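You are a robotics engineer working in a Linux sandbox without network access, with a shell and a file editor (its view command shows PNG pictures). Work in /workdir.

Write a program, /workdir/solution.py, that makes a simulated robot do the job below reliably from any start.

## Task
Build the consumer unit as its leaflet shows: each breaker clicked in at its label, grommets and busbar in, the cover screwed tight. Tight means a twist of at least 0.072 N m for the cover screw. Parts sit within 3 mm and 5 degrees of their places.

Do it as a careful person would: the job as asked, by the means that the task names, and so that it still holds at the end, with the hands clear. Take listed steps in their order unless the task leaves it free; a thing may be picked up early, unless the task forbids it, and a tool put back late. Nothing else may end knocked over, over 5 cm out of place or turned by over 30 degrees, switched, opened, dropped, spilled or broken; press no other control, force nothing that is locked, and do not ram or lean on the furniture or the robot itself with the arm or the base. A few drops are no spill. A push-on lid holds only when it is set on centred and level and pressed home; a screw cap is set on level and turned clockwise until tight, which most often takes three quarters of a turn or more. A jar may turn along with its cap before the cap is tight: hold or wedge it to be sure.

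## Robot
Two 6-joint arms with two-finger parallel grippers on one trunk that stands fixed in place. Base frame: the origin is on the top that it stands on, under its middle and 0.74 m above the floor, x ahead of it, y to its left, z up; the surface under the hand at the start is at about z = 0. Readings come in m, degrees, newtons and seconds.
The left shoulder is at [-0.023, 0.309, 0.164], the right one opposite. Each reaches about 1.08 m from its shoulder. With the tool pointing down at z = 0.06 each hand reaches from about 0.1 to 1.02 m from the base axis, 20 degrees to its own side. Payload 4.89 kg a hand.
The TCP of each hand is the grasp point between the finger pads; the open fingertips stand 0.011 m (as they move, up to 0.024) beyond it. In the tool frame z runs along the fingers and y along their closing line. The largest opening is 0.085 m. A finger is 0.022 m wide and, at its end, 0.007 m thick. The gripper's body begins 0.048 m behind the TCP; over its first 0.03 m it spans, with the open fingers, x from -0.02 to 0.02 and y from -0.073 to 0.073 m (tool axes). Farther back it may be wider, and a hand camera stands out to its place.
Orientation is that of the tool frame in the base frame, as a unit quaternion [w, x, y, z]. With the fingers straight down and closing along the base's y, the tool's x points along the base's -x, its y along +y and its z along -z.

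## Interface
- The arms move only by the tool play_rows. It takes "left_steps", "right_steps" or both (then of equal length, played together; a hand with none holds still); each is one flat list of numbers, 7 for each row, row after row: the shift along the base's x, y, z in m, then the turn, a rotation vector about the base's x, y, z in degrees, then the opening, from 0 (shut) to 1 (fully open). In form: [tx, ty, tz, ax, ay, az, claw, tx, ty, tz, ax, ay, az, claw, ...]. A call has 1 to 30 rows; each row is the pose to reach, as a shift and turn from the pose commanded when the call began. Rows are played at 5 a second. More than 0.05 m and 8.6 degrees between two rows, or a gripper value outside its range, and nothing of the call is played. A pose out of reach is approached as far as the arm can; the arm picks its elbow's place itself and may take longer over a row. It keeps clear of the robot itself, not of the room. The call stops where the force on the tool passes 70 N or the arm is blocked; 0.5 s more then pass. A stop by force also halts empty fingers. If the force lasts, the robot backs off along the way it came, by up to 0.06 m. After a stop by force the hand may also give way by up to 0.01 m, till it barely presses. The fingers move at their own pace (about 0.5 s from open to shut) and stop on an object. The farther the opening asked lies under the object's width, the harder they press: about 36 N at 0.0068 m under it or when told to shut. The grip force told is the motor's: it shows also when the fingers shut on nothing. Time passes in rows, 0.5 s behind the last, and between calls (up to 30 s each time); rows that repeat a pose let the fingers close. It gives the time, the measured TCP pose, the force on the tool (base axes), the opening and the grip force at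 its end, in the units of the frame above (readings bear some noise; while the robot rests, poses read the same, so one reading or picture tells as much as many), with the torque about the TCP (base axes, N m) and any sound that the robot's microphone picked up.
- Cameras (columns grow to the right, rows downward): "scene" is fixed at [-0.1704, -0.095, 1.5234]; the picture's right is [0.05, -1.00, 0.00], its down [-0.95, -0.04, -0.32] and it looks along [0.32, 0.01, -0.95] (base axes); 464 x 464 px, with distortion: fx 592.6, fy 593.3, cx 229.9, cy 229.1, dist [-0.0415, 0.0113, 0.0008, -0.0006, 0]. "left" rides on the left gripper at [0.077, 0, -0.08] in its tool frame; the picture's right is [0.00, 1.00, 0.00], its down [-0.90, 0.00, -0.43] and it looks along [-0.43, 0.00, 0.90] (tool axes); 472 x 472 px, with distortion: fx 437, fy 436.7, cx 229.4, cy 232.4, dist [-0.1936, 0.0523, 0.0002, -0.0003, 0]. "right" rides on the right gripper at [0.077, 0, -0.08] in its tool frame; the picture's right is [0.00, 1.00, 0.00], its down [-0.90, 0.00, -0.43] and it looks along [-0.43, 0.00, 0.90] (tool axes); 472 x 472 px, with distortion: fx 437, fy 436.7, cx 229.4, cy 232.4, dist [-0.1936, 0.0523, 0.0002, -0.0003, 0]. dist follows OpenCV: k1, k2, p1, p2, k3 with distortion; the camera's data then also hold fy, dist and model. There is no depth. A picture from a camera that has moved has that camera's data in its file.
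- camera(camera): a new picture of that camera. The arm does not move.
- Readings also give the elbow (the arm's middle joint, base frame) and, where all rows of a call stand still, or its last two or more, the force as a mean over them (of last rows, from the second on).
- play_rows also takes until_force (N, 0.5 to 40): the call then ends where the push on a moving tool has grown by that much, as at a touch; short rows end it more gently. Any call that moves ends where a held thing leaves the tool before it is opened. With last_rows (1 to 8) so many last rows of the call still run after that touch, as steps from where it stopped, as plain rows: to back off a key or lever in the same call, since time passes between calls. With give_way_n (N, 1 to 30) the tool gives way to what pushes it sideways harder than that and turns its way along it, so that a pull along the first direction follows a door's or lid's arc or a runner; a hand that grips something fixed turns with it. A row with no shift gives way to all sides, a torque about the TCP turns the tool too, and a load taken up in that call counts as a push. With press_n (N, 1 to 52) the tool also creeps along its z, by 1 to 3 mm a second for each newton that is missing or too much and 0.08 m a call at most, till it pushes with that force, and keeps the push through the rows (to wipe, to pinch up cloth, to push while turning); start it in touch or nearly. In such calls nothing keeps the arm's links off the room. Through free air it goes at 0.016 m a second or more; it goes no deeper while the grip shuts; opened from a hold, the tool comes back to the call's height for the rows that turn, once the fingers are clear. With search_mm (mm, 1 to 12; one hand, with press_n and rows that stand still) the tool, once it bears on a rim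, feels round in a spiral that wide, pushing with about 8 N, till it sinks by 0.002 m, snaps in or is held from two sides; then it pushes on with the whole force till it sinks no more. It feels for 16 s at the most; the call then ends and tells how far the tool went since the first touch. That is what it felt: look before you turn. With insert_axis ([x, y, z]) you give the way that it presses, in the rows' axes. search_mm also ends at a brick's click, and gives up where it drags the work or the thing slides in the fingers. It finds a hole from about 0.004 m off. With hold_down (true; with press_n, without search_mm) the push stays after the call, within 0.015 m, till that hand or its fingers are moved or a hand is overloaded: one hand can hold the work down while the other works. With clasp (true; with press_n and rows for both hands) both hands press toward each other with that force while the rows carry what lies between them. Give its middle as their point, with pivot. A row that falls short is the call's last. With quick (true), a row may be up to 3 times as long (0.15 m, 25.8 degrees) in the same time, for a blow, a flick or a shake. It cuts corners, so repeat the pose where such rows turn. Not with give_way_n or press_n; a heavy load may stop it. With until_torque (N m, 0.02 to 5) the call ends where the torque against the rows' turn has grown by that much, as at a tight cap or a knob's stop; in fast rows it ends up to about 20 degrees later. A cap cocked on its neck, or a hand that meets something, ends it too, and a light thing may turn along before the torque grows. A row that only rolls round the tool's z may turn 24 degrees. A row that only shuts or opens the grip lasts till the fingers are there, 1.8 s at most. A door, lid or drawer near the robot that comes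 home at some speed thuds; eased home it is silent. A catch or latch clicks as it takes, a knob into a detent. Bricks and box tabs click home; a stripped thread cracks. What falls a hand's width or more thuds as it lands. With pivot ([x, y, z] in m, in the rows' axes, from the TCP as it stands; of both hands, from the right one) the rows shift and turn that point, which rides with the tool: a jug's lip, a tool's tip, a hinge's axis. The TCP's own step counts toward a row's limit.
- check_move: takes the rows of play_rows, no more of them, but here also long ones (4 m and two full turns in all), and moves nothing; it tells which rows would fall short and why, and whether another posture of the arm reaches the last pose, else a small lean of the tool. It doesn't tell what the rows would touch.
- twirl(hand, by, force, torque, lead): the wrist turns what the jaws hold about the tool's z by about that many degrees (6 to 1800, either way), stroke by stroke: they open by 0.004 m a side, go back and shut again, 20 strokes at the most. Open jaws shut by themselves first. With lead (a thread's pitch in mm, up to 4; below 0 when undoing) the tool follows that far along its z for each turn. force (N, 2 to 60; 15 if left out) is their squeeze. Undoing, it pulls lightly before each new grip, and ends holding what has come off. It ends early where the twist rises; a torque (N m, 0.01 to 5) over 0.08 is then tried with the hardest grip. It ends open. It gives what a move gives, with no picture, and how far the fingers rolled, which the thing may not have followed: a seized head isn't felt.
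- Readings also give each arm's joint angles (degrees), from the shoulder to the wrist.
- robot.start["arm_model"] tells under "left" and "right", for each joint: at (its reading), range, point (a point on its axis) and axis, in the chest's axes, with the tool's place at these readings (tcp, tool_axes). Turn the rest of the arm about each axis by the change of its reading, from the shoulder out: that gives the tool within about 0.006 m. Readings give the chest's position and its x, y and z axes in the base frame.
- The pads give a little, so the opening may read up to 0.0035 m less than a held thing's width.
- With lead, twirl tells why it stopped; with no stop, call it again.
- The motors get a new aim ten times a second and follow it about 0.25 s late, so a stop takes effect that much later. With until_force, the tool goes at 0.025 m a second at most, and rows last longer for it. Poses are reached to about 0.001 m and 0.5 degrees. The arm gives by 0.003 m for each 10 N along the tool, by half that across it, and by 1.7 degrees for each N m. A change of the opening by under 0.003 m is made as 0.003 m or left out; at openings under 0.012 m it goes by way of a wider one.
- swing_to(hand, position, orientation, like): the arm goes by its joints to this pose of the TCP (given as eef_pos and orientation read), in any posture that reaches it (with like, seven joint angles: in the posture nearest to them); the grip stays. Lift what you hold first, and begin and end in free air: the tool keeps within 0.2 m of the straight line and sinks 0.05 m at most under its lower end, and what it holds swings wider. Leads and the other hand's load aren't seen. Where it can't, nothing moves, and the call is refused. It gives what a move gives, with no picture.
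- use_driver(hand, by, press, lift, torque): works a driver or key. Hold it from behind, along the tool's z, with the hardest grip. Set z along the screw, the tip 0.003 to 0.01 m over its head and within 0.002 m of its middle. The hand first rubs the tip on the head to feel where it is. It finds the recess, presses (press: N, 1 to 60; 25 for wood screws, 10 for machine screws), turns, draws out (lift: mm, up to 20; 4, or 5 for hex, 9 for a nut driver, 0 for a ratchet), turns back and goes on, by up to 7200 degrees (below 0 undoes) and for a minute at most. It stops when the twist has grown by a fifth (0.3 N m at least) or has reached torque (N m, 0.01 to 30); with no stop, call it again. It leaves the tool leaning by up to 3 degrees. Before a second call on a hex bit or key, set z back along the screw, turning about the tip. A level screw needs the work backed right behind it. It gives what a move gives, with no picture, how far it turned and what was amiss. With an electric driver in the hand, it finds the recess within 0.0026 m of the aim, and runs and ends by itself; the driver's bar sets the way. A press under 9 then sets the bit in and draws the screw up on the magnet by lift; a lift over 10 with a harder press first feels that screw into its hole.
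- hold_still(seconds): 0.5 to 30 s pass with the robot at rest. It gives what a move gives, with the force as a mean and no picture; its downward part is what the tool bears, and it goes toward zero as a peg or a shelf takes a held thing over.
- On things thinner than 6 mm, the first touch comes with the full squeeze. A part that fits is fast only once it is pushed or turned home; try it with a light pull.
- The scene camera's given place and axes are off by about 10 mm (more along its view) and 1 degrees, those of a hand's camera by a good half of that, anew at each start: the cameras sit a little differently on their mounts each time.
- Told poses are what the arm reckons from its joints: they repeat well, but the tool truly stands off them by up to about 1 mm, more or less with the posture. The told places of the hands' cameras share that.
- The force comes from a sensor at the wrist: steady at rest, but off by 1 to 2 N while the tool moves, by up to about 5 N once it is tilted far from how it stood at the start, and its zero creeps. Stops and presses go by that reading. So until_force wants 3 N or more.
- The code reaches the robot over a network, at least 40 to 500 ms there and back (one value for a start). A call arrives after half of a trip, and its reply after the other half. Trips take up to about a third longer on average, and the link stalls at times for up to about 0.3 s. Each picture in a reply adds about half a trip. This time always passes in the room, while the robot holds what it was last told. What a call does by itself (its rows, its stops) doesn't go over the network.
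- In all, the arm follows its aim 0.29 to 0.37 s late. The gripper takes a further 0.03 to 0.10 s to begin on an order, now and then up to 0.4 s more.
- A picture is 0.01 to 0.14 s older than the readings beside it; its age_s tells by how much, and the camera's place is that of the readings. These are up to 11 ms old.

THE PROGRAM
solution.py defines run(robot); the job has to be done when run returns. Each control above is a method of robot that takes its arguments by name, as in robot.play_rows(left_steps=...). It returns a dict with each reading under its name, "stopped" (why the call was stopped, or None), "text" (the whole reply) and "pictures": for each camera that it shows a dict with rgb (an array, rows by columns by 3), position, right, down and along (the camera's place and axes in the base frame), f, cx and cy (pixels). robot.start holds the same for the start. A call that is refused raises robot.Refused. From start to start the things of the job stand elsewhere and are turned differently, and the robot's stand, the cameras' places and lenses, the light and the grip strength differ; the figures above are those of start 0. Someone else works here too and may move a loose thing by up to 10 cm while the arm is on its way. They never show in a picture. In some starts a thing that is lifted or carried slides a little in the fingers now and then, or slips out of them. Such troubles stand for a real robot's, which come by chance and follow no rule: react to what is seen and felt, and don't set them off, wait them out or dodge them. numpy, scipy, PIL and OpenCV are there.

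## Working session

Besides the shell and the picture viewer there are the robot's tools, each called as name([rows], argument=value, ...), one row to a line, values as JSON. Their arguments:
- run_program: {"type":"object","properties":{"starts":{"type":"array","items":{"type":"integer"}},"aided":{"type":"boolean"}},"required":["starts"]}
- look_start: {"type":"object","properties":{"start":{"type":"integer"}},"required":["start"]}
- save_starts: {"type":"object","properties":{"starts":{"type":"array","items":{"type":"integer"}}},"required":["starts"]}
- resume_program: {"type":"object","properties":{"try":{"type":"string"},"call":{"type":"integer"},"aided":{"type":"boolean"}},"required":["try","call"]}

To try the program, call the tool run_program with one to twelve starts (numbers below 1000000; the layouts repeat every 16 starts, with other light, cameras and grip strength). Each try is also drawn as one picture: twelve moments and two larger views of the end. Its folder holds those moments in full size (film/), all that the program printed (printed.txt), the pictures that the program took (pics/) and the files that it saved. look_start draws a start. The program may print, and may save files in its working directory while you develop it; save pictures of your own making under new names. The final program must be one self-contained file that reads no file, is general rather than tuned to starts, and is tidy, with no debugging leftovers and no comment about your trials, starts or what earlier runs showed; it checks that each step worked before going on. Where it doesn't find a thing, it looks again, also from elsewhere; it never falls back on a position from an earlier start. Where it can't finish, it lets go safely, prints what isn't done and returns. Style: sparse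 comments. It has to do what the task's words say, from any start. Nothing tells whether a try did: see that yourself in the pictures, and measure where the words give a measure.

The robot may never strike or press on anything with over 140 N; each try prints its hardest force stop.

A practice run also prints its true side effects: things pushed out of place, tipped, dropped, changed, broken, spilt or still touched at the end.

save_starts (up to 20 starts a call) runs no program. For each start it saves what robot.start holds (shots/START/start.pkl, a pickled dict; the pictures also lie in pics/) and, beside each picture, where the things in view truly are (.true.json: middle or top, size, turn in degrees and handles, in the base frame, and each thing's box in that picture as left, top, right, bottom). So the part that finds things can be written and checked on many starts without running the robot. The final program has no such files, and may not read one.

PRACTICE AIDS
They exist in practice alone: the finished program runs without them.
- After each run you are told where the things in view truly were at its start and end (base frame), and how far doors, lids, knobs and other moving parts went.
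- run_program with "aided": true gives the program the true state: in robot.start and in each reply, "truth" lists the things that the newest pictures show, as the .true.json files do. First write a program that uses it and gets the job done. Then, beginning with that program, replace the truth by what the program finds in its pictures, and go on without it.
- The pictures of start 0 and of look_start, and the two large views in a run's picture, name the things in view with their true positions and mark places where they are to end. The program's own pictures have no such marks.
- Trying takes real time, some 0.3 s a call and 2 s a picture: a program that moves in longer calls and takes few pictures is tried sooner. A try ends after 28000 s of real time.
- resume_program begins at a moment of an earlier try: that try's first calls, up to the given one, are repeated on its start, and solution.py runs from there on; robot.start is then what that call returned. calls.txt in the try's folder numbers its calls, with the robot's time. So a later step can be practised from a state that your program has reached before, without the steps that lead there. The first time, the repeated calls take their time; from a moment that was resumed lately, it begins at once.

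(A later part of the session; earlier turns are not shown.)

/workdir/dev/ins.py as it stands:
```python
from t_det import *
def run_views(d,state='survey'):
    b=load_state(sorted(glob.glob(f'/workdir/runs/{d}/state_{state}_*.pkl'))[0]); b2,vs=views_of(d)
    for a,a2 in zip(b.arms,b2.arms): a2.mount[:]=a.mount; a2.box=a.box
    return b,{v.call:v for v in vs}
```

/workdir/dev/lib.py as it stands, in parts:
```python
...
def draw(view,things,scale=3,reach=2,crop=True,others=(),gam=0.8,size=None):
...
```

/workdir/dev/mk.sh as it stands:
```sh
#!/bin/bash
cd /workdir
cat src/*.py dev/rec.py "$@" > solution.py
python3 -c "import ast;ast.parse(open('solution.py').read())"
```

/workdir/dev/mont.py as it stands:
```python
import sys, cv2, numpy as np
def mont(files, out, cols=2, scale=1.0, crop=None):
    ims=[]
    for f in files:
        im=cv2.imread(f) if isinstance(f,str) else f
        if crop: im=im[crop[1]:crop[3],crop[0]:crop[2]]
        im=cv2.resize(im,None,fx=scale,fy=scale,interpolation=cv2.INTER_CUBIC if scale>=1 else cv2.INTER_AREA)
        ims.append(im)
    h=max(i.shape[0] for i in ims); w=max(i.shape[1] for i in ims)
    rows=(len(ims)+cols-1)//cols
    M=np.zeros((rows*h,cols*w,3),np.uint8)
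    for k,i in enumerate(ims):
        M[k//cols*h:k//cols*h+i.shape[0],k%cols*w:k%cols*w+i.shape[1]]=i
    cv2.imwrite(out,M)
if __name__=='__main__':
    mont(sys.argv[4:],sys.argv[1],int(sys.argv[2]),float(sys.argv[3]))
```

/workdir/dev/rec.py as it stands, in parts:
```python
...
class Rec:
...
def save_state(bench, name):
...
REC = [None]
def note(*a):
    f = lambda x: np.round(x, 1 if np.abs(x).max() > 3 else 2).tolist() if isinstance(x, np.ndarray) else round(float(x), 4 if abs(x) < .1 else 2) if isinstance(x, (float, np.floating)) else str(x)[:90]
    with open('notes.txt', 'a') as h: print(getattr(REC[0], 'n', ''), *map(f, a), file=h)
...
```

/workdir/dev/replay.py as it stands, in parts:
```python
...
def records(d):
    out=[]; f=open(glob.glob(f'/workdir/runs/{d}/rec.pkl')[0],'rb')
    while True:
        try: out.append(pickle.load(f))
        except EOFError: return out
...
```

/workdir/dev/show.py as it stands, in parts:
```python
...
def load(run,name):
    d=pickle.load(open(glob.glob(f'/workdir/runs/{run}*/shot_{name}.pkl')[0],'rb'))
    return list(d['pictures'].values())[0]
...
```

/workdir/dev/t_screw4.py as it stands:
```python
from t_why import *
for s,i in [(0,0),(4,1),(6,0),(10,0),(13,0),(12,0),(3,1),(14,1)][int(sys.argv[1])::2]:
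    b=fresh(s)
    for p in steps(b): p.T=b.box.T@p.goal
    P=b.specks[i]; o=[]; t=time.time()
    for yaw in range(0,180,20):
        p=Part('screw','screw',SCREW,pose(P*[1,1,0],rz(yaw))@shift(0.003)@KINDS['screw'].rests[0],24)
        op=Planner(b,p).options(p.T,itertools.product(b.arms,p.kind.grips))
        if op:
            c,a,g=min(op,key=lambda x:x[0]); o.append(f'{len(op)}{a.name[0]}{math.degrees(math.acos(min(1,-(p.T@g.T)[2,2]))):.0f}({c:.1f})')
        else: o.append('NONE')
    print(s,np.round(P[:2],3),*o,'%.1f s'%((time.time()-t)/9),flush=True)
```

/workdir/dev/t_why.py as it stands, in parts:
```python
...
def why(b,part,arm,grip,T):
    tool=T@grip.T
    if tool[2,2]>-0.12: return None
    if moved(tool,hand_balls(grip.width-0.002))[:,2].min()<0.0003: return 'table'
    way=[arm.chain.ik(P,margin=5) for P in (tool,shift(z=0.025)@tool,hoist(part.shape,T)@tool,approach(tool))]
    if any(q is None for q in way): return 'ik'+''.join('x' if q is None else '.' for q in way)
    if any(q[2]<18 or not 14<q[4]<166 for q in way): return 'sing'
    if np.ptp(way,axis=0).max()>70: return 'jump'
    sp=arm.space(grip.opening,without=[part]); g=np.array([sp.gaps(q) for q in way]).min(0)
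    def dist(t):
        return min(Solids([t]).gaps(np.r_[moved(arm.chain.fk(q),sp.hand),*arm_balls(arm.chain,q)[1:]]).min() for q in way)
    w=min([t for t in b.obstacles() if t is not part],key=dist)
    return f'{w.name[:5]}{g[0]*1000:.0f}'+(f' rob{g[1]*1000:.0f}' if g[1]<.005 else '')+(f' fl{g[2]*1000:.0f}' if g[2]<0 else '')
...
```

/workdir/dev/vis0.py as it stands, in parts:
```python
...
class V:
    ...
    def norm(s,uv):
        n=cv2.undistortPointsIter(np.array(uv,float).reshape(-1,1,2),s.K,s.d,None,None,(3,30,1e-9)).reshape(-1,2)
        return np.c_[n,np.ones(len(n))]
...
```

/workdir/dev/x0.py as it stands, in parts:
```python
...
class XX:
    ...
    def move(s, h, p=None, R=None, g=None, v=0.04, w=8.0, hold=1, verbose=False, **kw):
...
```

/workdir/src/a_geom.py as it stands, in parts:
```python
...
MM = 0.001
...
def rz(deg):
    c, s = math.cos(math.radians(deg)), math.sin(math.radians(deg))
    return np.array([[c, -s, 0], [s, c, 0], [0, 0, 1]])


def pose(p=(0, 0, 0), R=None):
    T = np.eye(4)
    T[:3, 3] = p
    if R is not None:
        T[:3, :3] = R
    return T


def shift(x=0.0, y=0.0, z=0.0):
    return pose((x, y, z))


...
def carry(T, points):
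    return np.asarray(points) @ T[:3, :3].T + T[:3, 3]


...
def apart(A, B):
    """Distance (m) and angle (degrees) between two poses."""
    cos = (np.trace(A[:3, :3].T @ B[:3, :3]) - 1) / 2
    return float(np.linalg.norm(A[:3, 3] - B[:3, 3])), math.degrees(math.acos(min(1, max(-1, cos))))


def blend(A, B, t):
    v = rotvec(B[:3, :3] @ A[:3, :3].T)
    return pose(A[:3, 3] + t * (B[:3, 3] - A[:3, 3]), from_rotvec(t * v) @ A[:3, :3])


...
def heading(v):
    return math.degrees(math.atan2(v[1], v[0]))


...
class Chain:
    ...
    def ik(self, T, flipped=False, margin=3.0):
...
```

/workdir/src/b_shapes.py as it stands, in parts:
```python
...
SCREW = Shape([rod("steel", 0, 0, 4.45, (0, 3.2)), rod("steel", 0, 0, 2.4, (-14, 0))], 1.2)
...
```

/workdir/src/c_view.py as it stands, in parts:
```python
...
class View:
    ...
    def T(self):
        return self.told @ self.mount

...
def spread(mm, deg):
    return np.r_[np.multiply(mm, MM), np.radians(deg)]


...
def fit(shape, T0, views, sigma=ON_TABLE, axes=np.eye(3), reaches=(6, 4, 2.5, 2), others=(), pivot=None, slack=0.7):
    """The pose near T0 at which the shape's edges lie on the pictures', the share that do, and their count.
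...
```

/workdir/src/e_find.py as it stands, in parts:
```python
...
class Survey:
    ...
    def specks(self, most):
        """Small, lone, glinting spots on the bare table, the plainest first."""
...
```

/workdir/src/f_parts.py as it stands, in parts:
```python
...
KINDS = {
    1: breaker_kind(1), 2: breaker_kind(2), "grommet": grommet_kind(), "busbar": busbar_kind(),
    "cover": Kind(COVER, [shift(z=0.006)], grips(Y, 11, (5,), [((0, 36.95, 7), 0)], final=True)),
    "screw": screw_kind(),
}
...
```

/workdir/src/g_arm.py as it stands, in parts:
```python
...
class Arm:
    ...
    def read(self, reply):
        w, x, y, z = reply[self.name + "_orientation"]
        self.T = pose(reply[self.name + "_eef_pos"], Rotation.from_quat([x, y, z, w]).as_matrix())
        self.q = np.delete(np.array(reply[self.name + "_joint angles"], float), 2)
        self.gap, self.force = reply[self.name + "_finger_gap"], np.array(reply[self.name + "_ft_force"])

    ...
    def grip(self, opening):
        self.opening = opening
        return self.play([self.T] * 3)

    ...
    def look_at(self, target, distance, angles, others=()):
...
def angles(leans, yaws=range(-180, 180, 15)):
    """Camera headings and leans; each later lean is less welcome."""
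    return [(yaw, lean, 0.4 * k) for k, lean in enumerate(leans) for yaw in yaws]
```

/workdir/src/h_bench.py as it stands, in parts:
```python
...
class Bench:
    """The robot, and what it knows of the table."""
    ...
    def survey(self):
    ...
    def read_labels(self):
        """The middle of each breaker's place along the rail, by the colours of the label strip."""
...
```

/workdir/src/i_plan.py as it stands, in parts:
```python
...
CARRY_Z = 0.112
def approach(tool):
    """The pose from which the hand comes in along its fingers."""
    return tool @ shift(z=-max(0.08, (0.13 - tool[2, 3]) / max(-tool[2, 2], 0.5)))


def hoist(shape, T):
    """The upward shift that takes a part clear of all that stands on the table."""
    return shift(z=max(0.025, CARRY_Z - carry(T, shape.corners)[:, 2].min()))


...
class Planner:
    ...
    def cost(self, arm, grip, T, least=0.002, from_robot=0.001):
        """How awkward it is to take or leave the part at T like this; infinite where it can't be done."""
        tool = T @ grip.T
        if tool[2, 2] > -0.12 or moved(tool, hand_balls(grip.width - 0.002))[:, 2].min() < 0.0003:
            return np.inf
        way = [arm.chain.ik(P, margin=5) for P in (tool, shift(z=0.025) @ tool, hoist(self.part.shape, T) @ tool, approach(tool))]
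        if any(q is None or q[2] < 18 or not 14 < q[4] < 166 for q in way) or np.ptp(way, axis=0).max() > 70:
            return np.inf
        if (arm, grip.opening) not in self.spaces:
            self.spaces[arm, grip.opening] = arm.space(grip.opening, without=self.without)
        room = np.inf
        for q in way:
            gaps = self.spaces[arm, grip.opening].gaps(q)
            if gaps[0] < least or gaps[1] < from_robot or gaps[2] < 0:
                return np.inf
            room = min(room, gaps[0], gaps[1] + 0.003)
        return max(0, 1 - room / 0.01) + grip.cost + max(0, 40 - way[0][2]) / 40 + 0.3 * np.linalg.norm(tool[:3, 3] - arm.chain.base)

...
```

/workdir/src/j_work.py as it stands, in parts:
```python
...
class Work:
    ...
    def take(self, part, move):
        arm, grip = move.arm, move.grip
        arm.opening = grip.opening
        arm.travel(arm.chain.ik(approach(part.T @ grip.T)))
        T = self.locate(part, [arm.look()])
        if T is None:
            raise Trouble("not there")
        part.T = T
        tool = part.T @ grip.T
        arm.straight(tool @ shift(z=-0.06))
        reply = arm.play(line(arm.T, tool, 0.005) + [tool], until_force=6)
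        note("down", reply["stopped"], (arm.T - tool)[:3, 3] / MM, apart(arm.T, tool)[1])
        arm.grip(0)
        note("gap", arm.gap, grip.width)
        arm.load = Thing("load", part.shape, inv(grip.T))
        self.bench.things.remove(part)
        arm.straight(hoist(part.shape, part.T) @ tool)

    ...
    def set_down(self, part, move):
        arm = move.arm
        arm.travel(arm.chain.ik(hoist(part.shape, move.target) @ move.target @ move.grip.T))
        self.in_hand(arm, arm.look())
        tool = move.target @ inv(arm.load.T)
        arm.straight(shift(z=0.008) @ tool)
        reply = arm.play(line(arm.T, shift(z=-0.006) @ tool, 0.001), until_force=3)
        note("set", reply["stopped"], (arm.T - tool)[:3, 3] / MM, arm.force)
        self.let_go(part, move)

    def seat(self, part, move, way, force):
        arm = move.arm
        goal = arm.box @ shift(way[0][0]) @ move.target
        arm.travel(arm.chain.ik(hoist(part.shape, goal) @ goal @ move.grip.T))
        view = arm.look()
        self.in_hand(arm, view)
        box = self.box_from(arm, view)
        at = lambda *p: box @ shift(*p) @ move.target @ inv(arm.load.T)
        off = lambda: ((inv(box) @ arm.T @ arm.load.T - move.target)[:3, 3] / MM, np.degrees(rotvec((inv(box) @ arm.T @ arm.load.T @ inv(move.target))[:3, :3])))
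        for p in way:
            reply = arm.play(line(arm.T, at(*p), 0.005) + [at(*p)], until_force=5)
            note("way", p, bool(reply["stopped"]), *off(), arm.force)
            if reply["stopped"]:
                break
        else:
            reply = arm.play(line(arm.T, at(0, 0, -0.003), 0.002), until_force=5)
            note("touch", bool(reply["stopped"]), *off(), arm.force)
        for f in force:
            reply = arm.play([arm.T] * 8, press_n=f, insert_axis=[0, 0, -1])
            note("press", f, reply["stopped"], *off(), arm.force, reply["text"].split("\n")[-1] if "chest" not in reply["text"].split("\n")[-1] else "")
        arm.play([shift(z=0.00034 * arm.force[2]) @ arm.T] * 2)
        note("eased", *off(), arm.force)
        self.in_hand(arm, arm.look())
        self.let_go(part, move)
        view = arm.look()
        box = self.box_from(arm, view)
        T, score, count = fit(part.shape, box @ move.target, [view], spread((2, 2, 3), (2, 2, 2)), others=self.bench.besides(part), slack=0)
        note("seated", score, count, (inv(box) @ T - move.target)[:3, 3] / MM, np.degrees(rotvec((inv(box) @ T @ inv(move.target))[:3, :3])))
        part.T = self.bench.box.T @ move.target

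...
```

```bash
cd /workdir && python3 - <<'E'
s=open('src/i_plan.py').read()
s=s.replace('''def hoist(shape, T):
    """The upward shift that takes a part clear of all that stands on the table."""
    return shift(z=max(0.025, CARRY_Z - carry(T, shape.corners)[:, 2].min()))
''','''def hoist(shape, T, tool):
    """The tool pose that takes a part at T clear of all that stands on the table."""
    if shape is SCREW and T[2, 3] < 0.02:
        return approach(tool)
    return shift(z=max(0.025, CARRY_Z - carry(T, shape.corners)[:, 2].min())) @ tool
''')
s=s.replace('''        way = [arm.chain.ik(P, margin=5) for P in (tool, shift(z=0.025) @ tool, hoist(self.part.shape, T) @ tool, approach(tool))]
''','''        top = hoist(self.part.shape, T, tool)
        way = [arm.chain.ik(P, margin=5) for P in (tool, blend(tool, top, 0.025 / apart(tool, top)[0]), top, approach(tool))]
''')
open('src/i_plan.py','w').write(s)
s=open('src/j_work.py').read()
s=s.replace("hoist(part.shape, part.T) @ tool","hoist(part.shape, part.T, tool)").replace("hoist(part.shape, move.target) @ move.target @ move.grip.T","hoist(part.shape, move.target, move.target @ move.grip.T)").replace("hoist(part.shape, goal) @ goal @ move.grip.T","hoist(part.shape, goal, goal @ move.grip.T)")
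open('src/j_work.py','w').write(s)
s=open('dev/t_why.py').read()
s=s.replace("(tool,shift(z=0.025)@tool,hoist(part.shape,T)@tool,approach(tool))","(tool,blend(tool,hoist(part.shape,T,tool),.025/apart(tool,hoist(part.shape,T,tool))[0]),hoist(part.shape,T,tool),approach(tool))")
open('dev/t_why.py','w').write(s)
s=open('dev/t_screw4.py').read()
s=s.replace("        else: o.append('NONE')","""        else:
            Pl=Planner(b,p); o.append('NONE%d'%sum(Pl.cost(a,g,p.T,0.0005,-0.008)<np.inf for a in b.arms for g in p.kind.grips))""")
open('dev/t_screw4.py','w').write(s)
E
cd dev; export OMP_NUM_THREADS=1 OPENBLAS_NUM_THREADS=1; (python3 t_screw4.py 0 > o1 2>&1 &  python3 t_screw4.py 1 > o2 2>&1; wait); cat o1 o2
```

```text
0 [0.174 0.472] NONE0 NONE4 2l60(1.7) 8r30(1.7) 4r30(2.1) 6l30(1.9) 4r30(2.2) 6r30(1.4) 7r30(0.9) 0.7 s
6 [0.164 0.395] 42l40(0.3) 29l50(0.4) 28l40(1.3) 44l50(1.1) 36l40(1.0) 22l40(1.3) 35l50(0.9) 44l50(0.7) 46l50(0.4) 1.1 s
13 [0.254 0.447] 14l60(1.6) 9l60(1.4) 2l60(1.9) 2l60(1.7) 2l60(1.4) 2l60(1.1) 2l60(1.6) 2l60(2.1) 6r40(2.2) 0.8 s
3 [0.124 0.319] 76r50(0.5) 64l30(1.0) 54l30(1.0) 60l50(0.8) 60l40(0.3) 62l40(0.3) 68l30(0.3) 62l30(0.5) 64l50(0.5) 1.3 s
4 [0.192 0.356] NONE4 1r15(2.3) NONE4 2r15(2.0) 6r15(1.7) 9r15(1.9) 2r15(2.1) 12r15(1.3) 24r15(0.9) 1.0 s
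10 [0.074 0.322] 13l50(1.4) 18l60(1.4) 6l60(1.6) 4l60(1.9) 6l60(1.3) 6l60(0.8) 2l60(1.3) 2l60(1.8) 7l50(1.6) 1.1 s
12 [0.18  0.403] 66l30(0.3) 44l30(0.3) 46l40(1.0) 56l40(1.0) 52l30(1.0) 44l30(1.0) 50l40(0.6) 64l40(0.3) 64l40(0.3) 1.1 s
14 [0.054 0.085] 110l50(0.4) 136l50(0.4) 119l0(0.3) 88l15(0.4) 80l15(0.4) 104l15(0.5) 100r30(0.5) 79r40(0.8) 76l60(0.4) 2.0 s
```

```bash
cd /workdir && cat > dev/e4.py <<'E'
def run(robot):
    r = REC[0] = Rec(robot); t = time.time()
    b = Bench(r)
    try:
        b.survey(); b.labels = b.read_labels(); b.views = []; save_state(b, 'survey')
        for p in b.specks[:5]:
            for a in sorted(b.arms, key=lambda a: abs(np.linalg.norm(p - a.chain.base) - 0.5)):
                v = a.look_at(p, 0.22, angles((15, 30, 0, 45)), b.things)
                if v is None: continue
                y = heading(a.T[:3, 0]) + 180
                a.look_at(p, 0.22, angles((30, 15, 45), [y + d for d in (-120, -90, -60, 60, 90, 120)]), b.things)
                note('speck', a.name, *p)
                break
    except Exception: print(traceback.format_exc()[-300:])
    print('done', r.n, r.clock, time.time() - t)
E
dev/mk.sh dev/e4.py
```

```text
(no output)
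```

run_program(starts=[16,20,22,24,26,29], aided=true)

```text
start 16: the program ran to its end; ended at 186 s after 71 calls; force stops 0; side effects: none; picture: runs/012_start16/film.png
truly, at the start (base frame, m): comb busbar middle [0.121, 0.03, 0.014], turned 97.0 degrees; cable grommet middle [0.248, 0.208, 0.015], turned -46.0 degrees; cable grommet middle [0.084, 0.134, 0.015], turned -62.0 degrees; cable grommet middle [0.175, 0.102, 0.015], turned 36.0 degrees; consumer unit cover middle [0.376, 0.268, 0.013], turned -92.0 degrees; main switch middle [0.485, -0.407, 0.018], turned 166.0 degrees; earth leakage breaker middle [0.183, -0.152, 0.018], turned 86.0 degrees; hob breaker middle [0.436, -0.18, 0.041], turned -83.0 degrees; socket breaker middle [0.371, -0.32, 0.041], turned -82.0 degrees; lighting breaker middle [0.303, -0.24, 0.041], turned -104.0 degrees; blanking piece middle [0.235, -0.376, 0.036], turned -106.0 degrees; electric cross screwdriver middle [0.492, -0.271, 0.159], turned -72.0 degrees; way bar (green end pushed in: it drives in; red: o middle [0.488, -0.273, 0.108], slid to 0.005 (shut -0.005, open 0.005); electric cross screwdriver shaft middle [0.493, -0.271, 0.055], turned to 0.0 degrees (shut 0.0, open 360.0); tool block middle [0.493, -0.271, 0.035], turned -72.0 degrees; consumer unit leaflet middle [0.6, 0.086, 0.133], turned -86.0 degrees
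truly, at the end (base frame, m): comb busbar middle [0.121, 0.03, 0.014], turned 97.0 degrees; cable grommet middle [0.248, 0.208, 0.015], turned -46.0 degrees; cable grommet middle [0.084, 0.134, 0.015], turned -62.0 degrees; cable grommet middle [0.175, 0.102, 0.015], turned 36.0 degrees; consumer unit cover middle [0.376, 0.268, 0.013], turned -92.0 degrees; main switch middle [0.485, -0.407, 0.018], turned 166.0 degrees; earth leakage breaker middle [0.183, -0.152, 0.018], turned 86.0 degrees; hob breaker middle [0.436, -0.18, 0.041], turned -83.0 degrees; socket breaker middle [0.371, -0.32, 0.041], turned -82.0 degrees; lighting breaker middle [0.303, -0.24, 0.041], turned -104.0 degrees; blanking piece middle [0.235, -0.376, 0.036], turned -106.0 degrees; cover screw middle [0.176, 0.471, 0.003], turned -19.0 degrees; cover screw middle [0.131, 0.235, 0.003], turned 109.0 degrees; way bar (green end pushed in: it drives in; red: o middle [0.488, -0.273, 0.108], slid to 0.005 (shut -0.005, open 0.005); electric cross screwdriver middle [0.492, -0.271, 0.159], turned -72.0 degrees; tool block middle [0.493, -0.271, 0.035], turned -72.0 degrees
truly, parts that move: way bar (green end pushed in: it drives in; red: o slides from -5 (shut) to 5 (open) mm: 5 at the start, 5 to 5 on the way, 5 at the end; electric cross screwdriver shaft turns from 0 (shut) to 360 (open) degrees: 0 at the start, 0 to 0 on the way, 0 at the end
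done 71 186.2 245.7943992614746

start 20: the program ran to its end; ended at 182 s after 77 calls; force stops 0; side effects: none; picture: runs/012_start20/film.png
truly, at the start (base frame, m): comb busbar middle [0.161, -0.038, 0.014], turned -83.0 degrees; cable grommet middle [0.145, 0.254, 0.015], turned 129.0 degrees; cable grommet middle [0.098, 0.013, 0.015], turned -172.0 degrees; consumer unit cover middle [0.35, 0.3, 0.013], turned -106.0 degrees; main switch middle [0.347, -0.442, 0.018], turned -132.0 degrees; earth leakage breaker middle [0.092, -0.128, 0.018], turned 18.0 degrees; hob breaker middle [0.44, -0.195, 0.041], turned -103.0 degrees; socket breaker middle [0.366, -0.362, 0.041], turned -111.0 degrees; fan breaker middle [0.219, -0.307, 0.041], turned -93.0 degrees; lighting breaker middle [0.336, -0.225, 0.041], turned -94.0 degrees; blanking piece middle [0.227, -0.392, 0.036], turned -123.0 degrees; consumer unit leaflet middle [0.614, 0.016, 0.133], turned -92.0 degrees; electric cross screwdriver middle [0.502, -0.294, 0.159], turned -80.0 degrees; tool block middle [0.503, -0.293, 0.035], turned -80.0 degrees; box leaflet middle [0.831, -0.19, 0.133], turned 90.0 degrees
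truly, at the end (base frame, m): comb busbar middle [0.161, -0.038, 0.014], turned -83.0 degrees; cable grommet middle [0.145, 0.254, 0.015], turned 129.0 degrees; cable grommet middle [0.094, 0.112, 0.015], turned 75.0 degrees; cable grommet middle [0.098, 0.013, 0.015], turned -172.0 degrees; consumer unit cover middle [0.35, 0.3, 0.013], turned -106.0 degrees; main switch middle [0.347, -0.442, 0.018], turned -132.0 degrees; earth leakage breaker middle [0.092, -0.128, 0.018], turned 18.0 degrees; oven breaker middle [0.21, -0.208, 0.041], turned -71.0 degrees; hob breaker middle [0.44, -0.195, 0.041], turned -103.0 degrees; socket breaker middle [0.366, -0.362, 0.041], turned -111.0 degrees; fan breaker middle [0.219, -0.307, 0.041], turned -93.0 degrees; lighting breaker middle [0.336, -0.225, 0.041], turned -94.0 degrees; blanking piece middle [0.227, -0.392, 0.036], turned -123.0 degrees; cover screw middle [0.129, 0.213, 0.003], turned 109.0 degrees; manifold leaflet middle [0.606, 0.83, 0.133], turned -64.0 degrees; air vent middle [0.387, 0.562, 0.052], turned -90.0 degrees
truly, parts that move: way bar (green end pushed in: it drives in; red: o slides from -5 (shut) to 5 (open) mm: 5 at the start, 5 to 5 on the way, 5 at the end; electric cross screwdriver shaft turns from 0 (shut) to 360 (open) degrees: 0 at the start, 0 to 0 on the way, 0 at the end
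done 77 181.9 258.7736029624939

start 22: the program ran to its end; ended at 185 s after 71 calls; force stops 0; side effects: manifold leaflet was pushed out of place; manifold leaflet is still touched; picture: runs/012_start22/film.png
truly, at the start (base frame, m): cable grommet middle [0.142, 0.229, 0.015], turned 0.0 degrees; cable grommet middle [0.327, 0.149, 0.015], turned 155.0 degrees; cable grommet middle [0.174, 0.061, 0.015], turned -52.0 degrees; consumer unit cover middle [0.36, 0.301, 0.013], turned 86.0 degrees; main switch middle [0.508, -0.409, 0.018], turned -46.0 degrees; earth leakage breaker middle [0.117, -0.177, 0.018], turned 95.0 degrees; oven breaker middle [0.377, -0.308, 0.041], turned -97.0 degrees; hob breaker middle [0.366, -0.209, 0.041], turned -107.0 degrees; socket breaker middle [0.379, -0.36, 0.041], turned -96.0 degrees; fan breaker middle [0.175, -0.275, 0.041], turned -84.0 degrees; lighting breaker middle [0.259, -0.211, 0.041], turned -85.0 degrees; blanking piece middle [0.255, -0.369, 0.036], turned -103.0 degrees; consumer unit leaflet middle [0.613, 0.033, 0.133], turned -93.0 degrees; electric cross screwdriver middle [0.531, -0.278, 0.159], turned -89.0 degrees; way bar (green end pushed in: it drives in; red: o middle [0.526, -0.278, 0.108], slid to 0.005 (shut -0.005, open 0.005); electric cross screwdriver shaft middle [0.532, -0.278, 0.055], turned to 0.0 degrees (shut 0.0, open 360.0)
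truly, at the end (base frame, m): comb busbar middle [0.12, -0.012, 0.014], turned 89.0 degrees; cable grommet middle [0.174, 0.061, 0.015], turned -52.0 degrees; consumer unit cover middle [0.36, 0.301, 0.013], turned 86.0 degrees; main switch middle [0.508, -0.409, 0.018], turned -46.0 degrees; earth leakage breaker middle [0.117, -0.177, 0.018], turned 95.0 degrees; hob breaker middle [0.366, -0.209, 0.041], turned -107.0 degrees; fan breaker middle [0.175, -0.275, 0.041], turned -84.0 degrees; lighting breaker middle [0.259, -0.211, 0.041], turned -85.0 degrees; blanking piece middle [0.255, -0.369, 0.036], turned -103.0 degrees; cover screw middle [0.087, 0.272, 0.003], turned -74.0 degrees; manifold leaflet middle [0.613, 0.792, 0.145], turned -65.0 degrees; air vent middle [0.387, 0.562, 0.052], turned -90.0 degrees; hinge leaflet middle [0.857, 0.465, 0.133], turned 86.0 degrees; air vent middle [0.387, 0.498, 0.052], turned -90.0 degrees; electric cross screwdriver middle [1.056, 0.685, 0.159], turned 90.0 degrees; tool block middle [1.055, 0.685, 0.035], turned 90.0 degrees
truly, parts that move: way bar (green end pushed in: it drives in; red: o slides from -5 (shut) to 5 (open) mm: 5 at the start, 5 to 5 on the way, 5 at the end; electric cross screwdriver shaft turns from 0 (shut) to 360 (open) degrees: 0 at the start, 0 to 0 on the way, 0 at the end
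at
    self.travel(q)
    ~~~~~~~~~~~^^^
  File "solution.py", line 1141, in travel
    self.follow(poses[1:])
    ~~~~~~~~~~~^^^^^^^^^^^
  File "solution.py", line 1108, in follow
    raise Trouble(reply["stopped"] or f"the {self.name} hand fell short")
<run_path>.Trouble: the left hand fell short

done 71 185.0 261.90271282196045

start 24: the program ran to its end; ended at 174 s after 75 calls; force stops 0; side effects: manifold leaflet was pushed out of place; picture: runs/012_start24/film.png
truly, at the start (base frame, m): comb busbar middle [0.142, 0.056, 0.005], turned -109.0 degrees; cable grommet middle [0.034, 0.186, 0.015], turned -106.0 degrees; cable grommet middle [0.067, 0.109, 0.015], turned 120.0 degrees; cable grommet middle [0.139, 0.123, 0.015], turned -154.0 degrees; consumer unit cover middle [0.376, 0.305, 0.013], turned -92.0 degrees; main switch middle [0.214, -0.086, 0.018], turned -108.0 degrees; earth leakage breaker middle [0.208, -0.171, 0.018], turned 128.0 degrees; oven breaker middle [0.203, -0.263, 0.041], turned -91.0 degrees; hob breaker middle [0.411, -0.154, 0.041], turned -85.0 degrees; socket breaker middle [0.294, -0.364, 0.041], turned -66.0 degrees; fan breaker middle [0.233, -0.223, 0.041], turned -98.0 degrees; lighting breaker middle [0.389, -0.23, 0.041], turned -78.0 degrees; blanking piece middle [0.18, -0.316, 0.036], turned -85.0 degrees; electric cross screwdriver middle [0.515, -0.219, 0.159], turned -91.0 degrees; consumer unit leaflet middle [0.603, 0.146, 0.133], turned -95.0 degrees; electric cross screwdriver shaft middle [0.516, -0.219, 0.055], turned to 0.0 degrees (shut 0.0, open 360.0)
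truly, at the end (base frame, m): comb busbar middle [0.142, 0.056, 0.005], turned -109.0 degrees; cable grommet middle [0.034, 0.186, 0.015], turned -106.0 degrees; cable grommet middle [0.067, 0.109, 0.015], turned 120.0 degrees; cable grommet middle [0.139, 0.123, 0.015], turned -154.0 degrees; consumer unit cover middle [0.376, 0.305, 0.013], turned -92.0 degrees; main switch middle [0.214, -0.086, 0.018], turned -108.0 degrees; earth leakage breaker middle [0.208, -0.171, 0.018], turned 128.0 degrees; oven breaker middle [0.203, -0.263, 0.041], turned -91.0 degrees; hob breaker middle [0.411, -0.154, 0.041], turned -85.0 degrees; socket breaker middle [0.294, -0.364, 0.041], turned -66.0 degrees; fan breaker middle [0.233, -0.223, 0.041], turned -98.0 degrees; lighting breaker middle [0.389, -0.23, 0.041], turned -78.0 degrees; blanking piece middle [0.18, -0.316, 0.036], turned -85.0 degrees; cover screw middle [0.132, 0.289, 0.004], turned 148.0 degrees; manifold leaflet middle [0.612, 0.913, 0.133], turned -89.0 degrees; flow meter middle [0.265, 0.61, 0.043], turned -90.0 degrees
truly, parts that move: electric cross screwdriver shaft turns from 0 (shut) to 360 (open) degrees: 0 at the start, 0 to 0 on the way, 0 at the end; way bar (green end pushed in: it drives in; red: o slides from -5 (shut) to 5 (open) mm: 5 at the start, 5 to 5 on the way, 5 at the end
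done 75 174.0 250.27663373947144

start 26: the program ran to its end; ended at 193 s after 77 calls; force stops 0; side effects: manifold leaflet was pushed out of place; picture: runs/012_start26/film.png
truly, at the start (base frame, m): comb busbar middle [0.16, -0.05, 0.014], turned 83.0 degrees; cable grommet middle [0.12, 0.23, 0.015], turned 90.0 degrees; cable grommet middle [0.11, 0.147, 0.015], turned 113.0 degrees; cable grommet middle [0.247, 0.092, 0.015], turned -47.0 degrees; consumer unit cover middle [0.341, 0.286, 0.013], turned -90.0 degrees; main switch middle [0.09, -0.161, 0.018], turned -116.0 degrees; earth leakage breaker middle [0.252, -0.164, 0.041], turned -163.0 degrees; oven breaker middle [0.189, -0.317, 0.041], turned -96.0 degrees; hob breaker middle [0.387, -0.206, 0.041], turned -110.0 degrees; socket breaker middle [0.396, -0.415, 0.041], turned -59.0 degrees; fan breaker middle [0.342, -0.299, 0.041], turned -92.0 degrees; lighting breaker middle [0.266, -0.253, 0.041], turned -101.0 degrees; blanking piece middle [0.266, -0.397, 0.036], turned -78.0 degrees; electric cross screwdriver middle [0.482, -0.29, 0.159], turned -84.0 degrees; way bar (green end pushed in: it drives in; red: o middle [0.478, -0.291, 0.108], slid to 0.005 (shut -0.005, open 0.005); consumer unit leaflet middle [0.561, 0.027, 0.133], turned -89.0 degrees
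truly, at the end (base frame, m): comb busbar middle [0.16, -0.05, 0.014], turned 83.0 degrees; cable grommet middle [0.12, 0.23, 0.015], turned 90.0 degrees; cable grommet middle [0.11, 0.147, 0.015], turned 113.0 degrees; cable grommet middle [0.247, 0.092, 0.015], turned -47.0 degrees; consumer unit cover middle [0.341, 0.286, 0.013], turned -90.0 degrees; main switch middle [0.09, -0.161, 0.018], turned -116.0 degrees; earth leakage breaker middle [0.252, -0.164, 0.041], turned -163.0 degrees; oven breaker middle [0.189, -0.317, 0.041], turned -96.0 degrees; hob breaker middle [0.387, -0.206, 0.041], turned -110.0 degrees; socket breaker middle [0.396, -0.415, 0.041], turned -59.0 degrees; fan breaker middle [0.342, -0.299, 0.041], turned -92.0 degrees; lighting breaker middle [0.266, -0.253, 0.041], turned -101.0 degrees; blanking piece middle [0.266, -0.397, 0.036], turned -78.0 degrees; cover screw middle [0.071, 0.319, 0.003], turned 160.0 degrees; cover screw middle [0.158, 0.333, 0.004], turned 148.0 degrees; air vent middle [0.387, 0.562, 0.052], turned -90.0 degrees
truly, parts that move: way bar (green end pushed in: it drives in; red: o slides from -5 (shut) to 5 (open) mm: 5 at the start, 5 to 5 on the way, 5 at the end; electric cross screwdriver shaft turns from 0 (shut) to 360 (open) degrees: 0 at the start, 0 to 0 on the way, 0 at the end
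done 77 193.0 260.59136724472046

start 29: the program ran to its end; ended at 205 s after 77 calls; force stops 0; side effects: none; picture: runs/012_start29/film.png
truly, at the start (base frame, m): comb busbar middle [0.21, -0.021, 0.021], turned -90.0 degrees; cable grommet middle [0.052, 0.154, 0.015], turned -49.0 degrees; cable grommet middle [0.292, 0.17, 0.015], turned 26.0 degrees; cable grommet middle [0.21, 0.1, 0.023], turned -90.0 degrees; consumer unit cover middle [0.415, 0.359, 0.013], turned 7.0 degrees; main switch middle [0.283, -0.449, 0.018], turned -133.0 degrees; earth leakage breaker middle [0.151, -0.184, 0.018], turned -108.0 degrees; oven breaker middle [0.228, -0.316, 0.041], turned -82.0 degrees; hob breaker middle [0.257, -0.184, 0.041], turned -102.0 degrees; socket breaker middle [0.353, -0.312, 0.041], turned -103.0 degrees; fan breaker middle [0.258, -0.228, 0.041], turned -89.0 degrees; lighting breaker middle [0.359, -0.204, 0.041], turned -96.0 degrees; blanking piece middle [0.124, -0.291, 0.036], turned -121.0 degrees; cover screw middle [0.254, 0.447, 0.004], turned 133.0 degrees; consumer unit leaflet middle [0.614, 0.015, 0.133], turned -90.0 degrees; electric cross screwdriver middle [0.49, -0.275, 0.159], turned -123.0 degrees
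truly, at the end (base frame, m): cable grommet middle [0.292, 0.17, 0.015], turned 26.0 degrees; cable grommet middle [0.21, 0.1, 0.023], turned -90.0 degrees; consumer unit cover middle [0.415, 0.359, 0.013], turned 7.0 degrees; lighting breaker middle [0.359, -0.204, 0.041], turned -96.0 degrees; cover screw middle [0.254, 0.447, 0.004], turned 133.0 degrees; cover screw middle [0.093, 0.243, 0.004], turned -157.0 degrees; electric cross screwdriver middle [0.49, -0.275, 0.159], turned -123.0 degrees; way bar (green end pushed in: it drives in; red: o middle [0.486, -0.273, 0.108], slid to 0.005 (shut -0.005, open 0.005); tool block middle [0.491, -0.276, 0.035], turned -123.0 degrees
truly, parts that move: way bar (green end pushed in: it drives in; red: o slides from -5 (shut) to 5 (open) mm: 5 at the start, 5 to 5 on the way, 5 at the end
done 77 204.4 268.7826933860779
```

```bash
cd /workdir && for s in 22 24 26 16 20 29; do echo == $s; cat runs/012_start$s/notes.txt | tr '\n' ';'; echo; done; tail -n 5 runs/012_start22/log.txt | cut -c1-300; python3 - <<'E'
import pickle,glob,json
seen={}
def add(ts,s):
    for t in ts:
        if 'centre' in t and not any(k in t['name'] for k in ('breaker','grommet','busbar','blanking','main sw','way bar','shaft','cover')) and t.get('foot_top_z',[0,0])[1]>0.06 and t['centre'][0]<0.8:
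            seen.setdefault(t['name'],{}).setdefault(s%16,(tuple(t['centre']),t.get('size'),t.get('yaw'),t.get('foot_top_z')))
for d in glob.glob('/workdir/runs/01[0-2]_*'):
    f=open(d+'/rec.pkl','rb')
    while 1:
        try: n,k,r=pickle.load(f)
        except EOFError: break
        add(r.get('truth') or [],int(d.split('start')[1]))
for s in range(16):
    for f in glob.glob(f'/workdir/shots/{s}/pics/*.true.json'): add(json.load(open(f))['things'],s)
for k,v in seen.items():
    if k in('consumer unit leaflet','electric cross screwdriver','tool block'): continue
    print(k,list(v.values())[0][1],list(v.values())[0][3],[(s,x[0][:2],x[2]) for s,x in sorted(v.items())])
E
```

```text
== 22
58 speck right 0.16 0.4 0.003;62 speck right 0.084 0.27 0.003;68 speck left 0.52 0.6 0.003;
== 24
57 speck right 0.13 0.29 0.003;61 speck right 0.17 0.24 0.003;67 speck left 0.62 0.64 0.003;71 speck left 0.24 -0.0322 0.003;75 speck left 0.57 0.65 0.003;
== 26
57 speck right 0.076 0.32 0.003;61 speck right 0.16 0.33 0.003;66 speck right 0.6 -0.59 0.003;73 speck left 0.58 0.6 0.003;77 speck left 0.62 0.59 0.003;
== 16
54 speck right 0.67 -0.52 0.003;59 speck right 0.13 0.23 0.003;65 speck left 0.17 0.47 0.003;71 speck right 0.46 -0.38 0.003;
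== 20
58 speck right 0.19 0.36 0.003;62 speck right 0.13 0.21 0.003;69 speck left 0.67 0.59 0.003;73 speck left 0.62 0.59 0.003;77 speck left 0.57 0.59 0.003;
== 29
59 speck left 0.25 0.45 0.003;65 speck right 0.094 0.25 0.003;69 speck right 0.26 -0.39 0.003;73 speck right 0.29 -0.49 0.003;77 speck right 0.62 -0.59 0.003;
67 178.1 play_rows left 10 {} [0.4991, 0.5855, 0.1263] [-0.5, 0.2, 0.2] 0.0851 
68 178.1 camera left 0 {'camera': 'left'}    taken
69 180.5 play_rows left 5 {} [0.639, 0.5805, 0.1275] [-3.6, -0.6, 4.8] 0.0851 
70 180.5 camera left 0 {'camera': 'left'}    taken
71 185.0 play_rows left 15 {} [0.6329, 0.6144, 0.146] [-34.9, 7.9, 45.1] 0.0837 
air vent [0.034, 0.034, 0.066] [0.019, 0.085] [(0, (0.387, 0.498), -90.0), (2, (0.387, 0.498), -90.0), (4, (0.387, 0.498), -90.0), (6, (0.387, 0.498), -90.0), (8, (0.387, 0.548), -90.0), (10, (0.387, 0.498), -90.0), (12, (0.387, 0.498), -90.0), (13, (0.387, 0.498), -90.0)]
flow meter [0.026, 0.026, 0.078] [0.004, 0.082] [(0, (0.265, 0.5), -90.0), (2, (0.325, 0.5), -90.0), (4, (0.325, 0.5), -90.0), (6, (0.325, 0.5), -90.0), (8, (0.265, 0.55), -90.0), (10, (0.325, 0.5), -90.0), (12, (0.265, 0.5), -90.0), (13, (0.265, 0.5), -90.0)]
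manifold leaflet [0.42, 0.193, 0.265] [0.0, 0.265] [(4, (0.619, 0.845), -89.0), (6, (0.613, 0.805), -90.0), (8, (0.627, 0.859), -87.0), (10, (0.595, 0.852), -92.0)]
```

View /workdir/runs/012_start22/film.png

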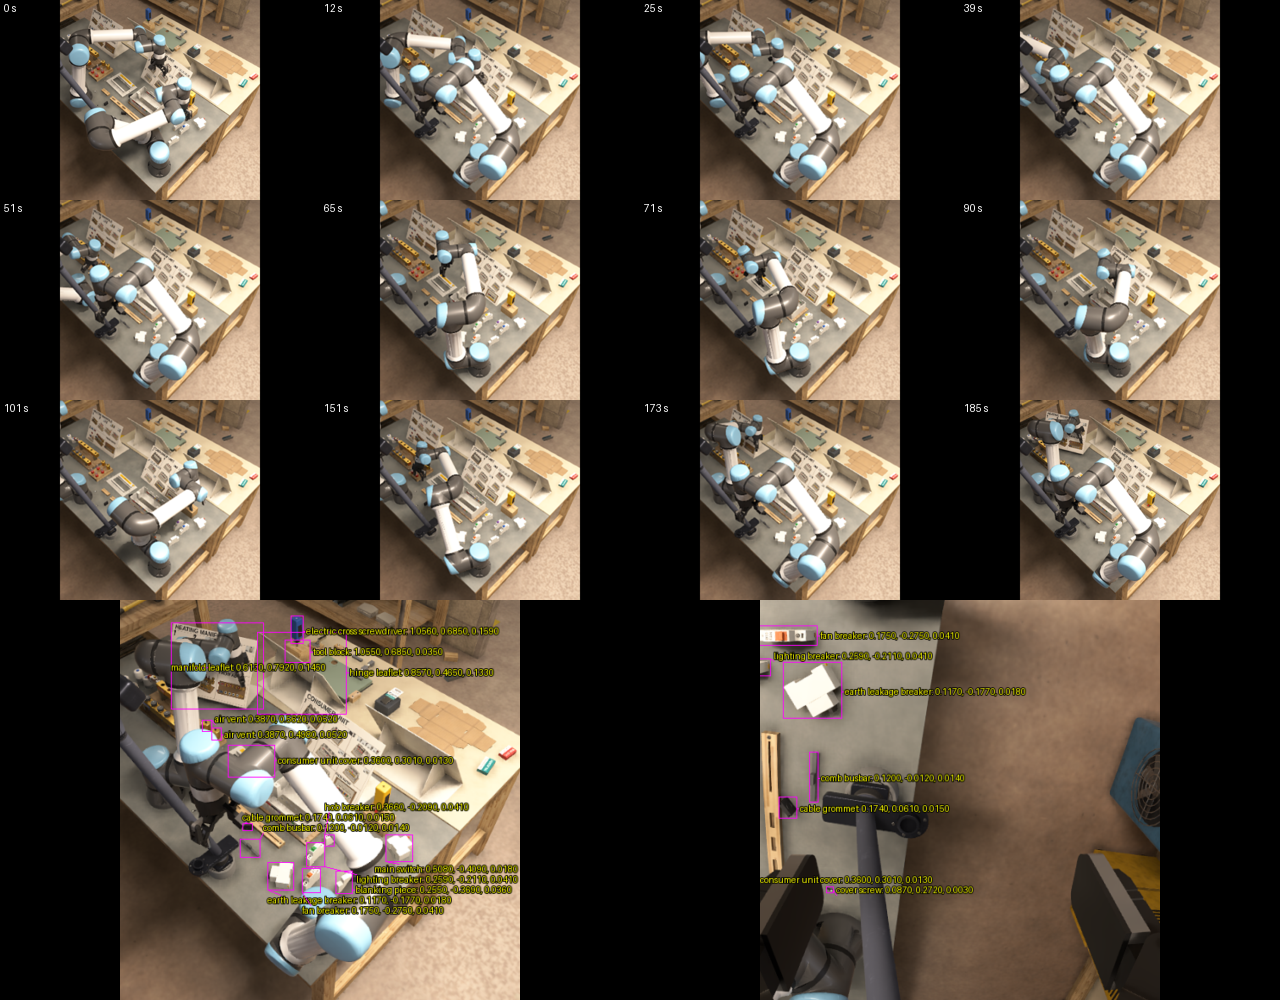

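```bash
cd /workdir/dev && cat > t_sfit.py <<'E'
from ins import *
def screws_truth(d):
    out={}
    for n,k,r in records(d):
        for t in r.get('truth') or []:
            if t['name']=='cover screw': out[tuple(t['centre'])]=t
    return list(out.values())
ims=[]
for s in map(int,sys.argv[2:]):
    d=f'012_start{s}'; b,V=run_views(d); tr=screws_truth(d); last=int(glob.glob(f'/workdir/runs/{d}/state_survey_*')[0].split('_')[-1][:-4])
    for l in open(f'/workdir/runs/{d}/notes.txt'):
        n=int(l.split()[0]); vs=[v for c,v in V.items() if last<c<=n]; last=n
        p=min(b.specks,key=lambda q:np.linalg.norm(q-np.array(l.split()[3:],float))); t=time.time()
        F=[fit(SCREW,pose(p*[1,1,0],rz(a))@shift(0.003)@KINDS['screw'].rests[0],vs,spread((4,4,.3),(.3,.3,20)),reaches=(8,5,3,2,2),others=b.things,slack=0.5) for a in range(0,360,30)]
        F.sort(key=lambda f:-f[1]); T,sc,c=F[0]; second=next((f[1] for f in F if apart(f[0],T)[1]>20),0)
        k=min(tr,key=lambda q:np.linalg.norm(q['centre']-p)); e=(carry(T,SCREW.centre)-k['centre'])/MM
        print(s,np.round(p[:2],2),len(vs),f'{sc:.2f} {second:.2f} n{c:.0f}',*( (np.round(e,1),round(heading(T[:3,2])),k['yaw']) if np.abs(e).max()<20 else ()),'%.1f s'%(time.time()-t),flush=True)
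        if np.abs(e).max()<20: ims+=[draw(v,[(SCREW,T)],size=200) for v in vs]
pickle.dump(ims,open(f'ims{sys.argv[1]}.pkl','wb'))
E
export OMP_NUM_THREADS=1 OPENBLAS_NUM_THREADS=1; (python3 t_sfit.py 0 16 20 22 > o1 2>&1 &  python3 t_sfit.py 1 24 26 29 > o2 2>&1; wait); cat o1 o2; python3 -c "
from mont import *; import pickle
mont(pickle.load(open('ims0.pkl','rb'))+pickle.load(open('ims1.pkl','rb')),'/workdir/v/a.png',8)"
```

```text
16 [ 0.67 -0.52] 2 0.28 0.28 n127 0.4 s
16 [0.13 0.23] 2 0.58 0.44 n146 [ 0.5 -0.2  0. ] -127 109.0 0.4 s
16 [0.17 0.47] 2 0.56 0.46 n144 [ 0.6 -0.5 -0.1] -146 -19.0 0.5 s
16 [ 0.46 -0.38] 2 0.48 0.41 n125 0.6 s
20 [0.19 0.36] 2 0.68 0.49 n111 [ 1.2  0.6 -0.9] -114 67.0 0.5 s
20 [0.13 0.21] 2 0.51 0.45 n153 [-2.1  2.3  0.1] -123 109.0 0.5 s
20 [0.67 0.59] 2 0.12 0.12 n134 0.5 s
20 [0.62 0.59] 2 0.29 0.27 n157 0.4 s
20 [0.57 0.59] 2 0.15 0.15 n154 0.4 s
22 [0.16 0.4 ] 2 0.63 0.49 n129 [0.3 1.5 0. ] -81 156.0 0.4 s
22 [0.08 0.27] 2 0.63 0.46 n119 [0.4 1.3 0. ] 161 -74.0 0.4 s
22 [0.52 0.6 ] 2 0.39 0.35 n140 0.5 s
24 [0.13 0.29] 2 0.49 0.38 n132 [-1.1  2.1 -0.9] -23 148.0 0.4 s
24 [0.17 0.24] 2 0.46 0.43 n151 [-0.4  0.1 -0.9] -115 69.0 0.5 s
24 [0.62 0.64] 2 0.35 0.30 n133 0.5 s
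24 [ 0.24 -0.03] 2 0.39 0.35 n113 0.6 s
24 [0.57 0.65] 2 0.10 0.10 n131 0.5 s
26 [0.08 0.32] 2 0.42 0.41 n151 [ 1.8 -0.8 -0. ] 22 160.0 0.5 s
26 [0.16 0.33] 2 0.59 0.47 n156 [ 0.3  0.4 -0.9] -35 148.0 0.5 s
26 [ 0.6  -0.59] 2 0.24 0.23 n128 0.4 s
26 [0.58 0.6 ] 2 0.17 0.15 n159 0.6 s
26 [0.62 0.59] 2 0.09 0.08 n141 0.5 s
29 [0.25 0.45] 2 0.56 0.46 n135 [-0.5  1.1 -1. ] -52 133.0 0.5 s
29 [0.09 0.25] 2 0.49 0.49 n147 [-1.4  2.  -0.8] 4 -157.0 0.5 s
29 [ 0.26 -0.39] 2 0.43 0.39 n146 0.5 s
29 [ 0.29 -0.49] 2 0.33 0.29 n82 0.5 s
29 [ 0.62 -0.59] 2 0.33 0.32 n143 0.4 s
```

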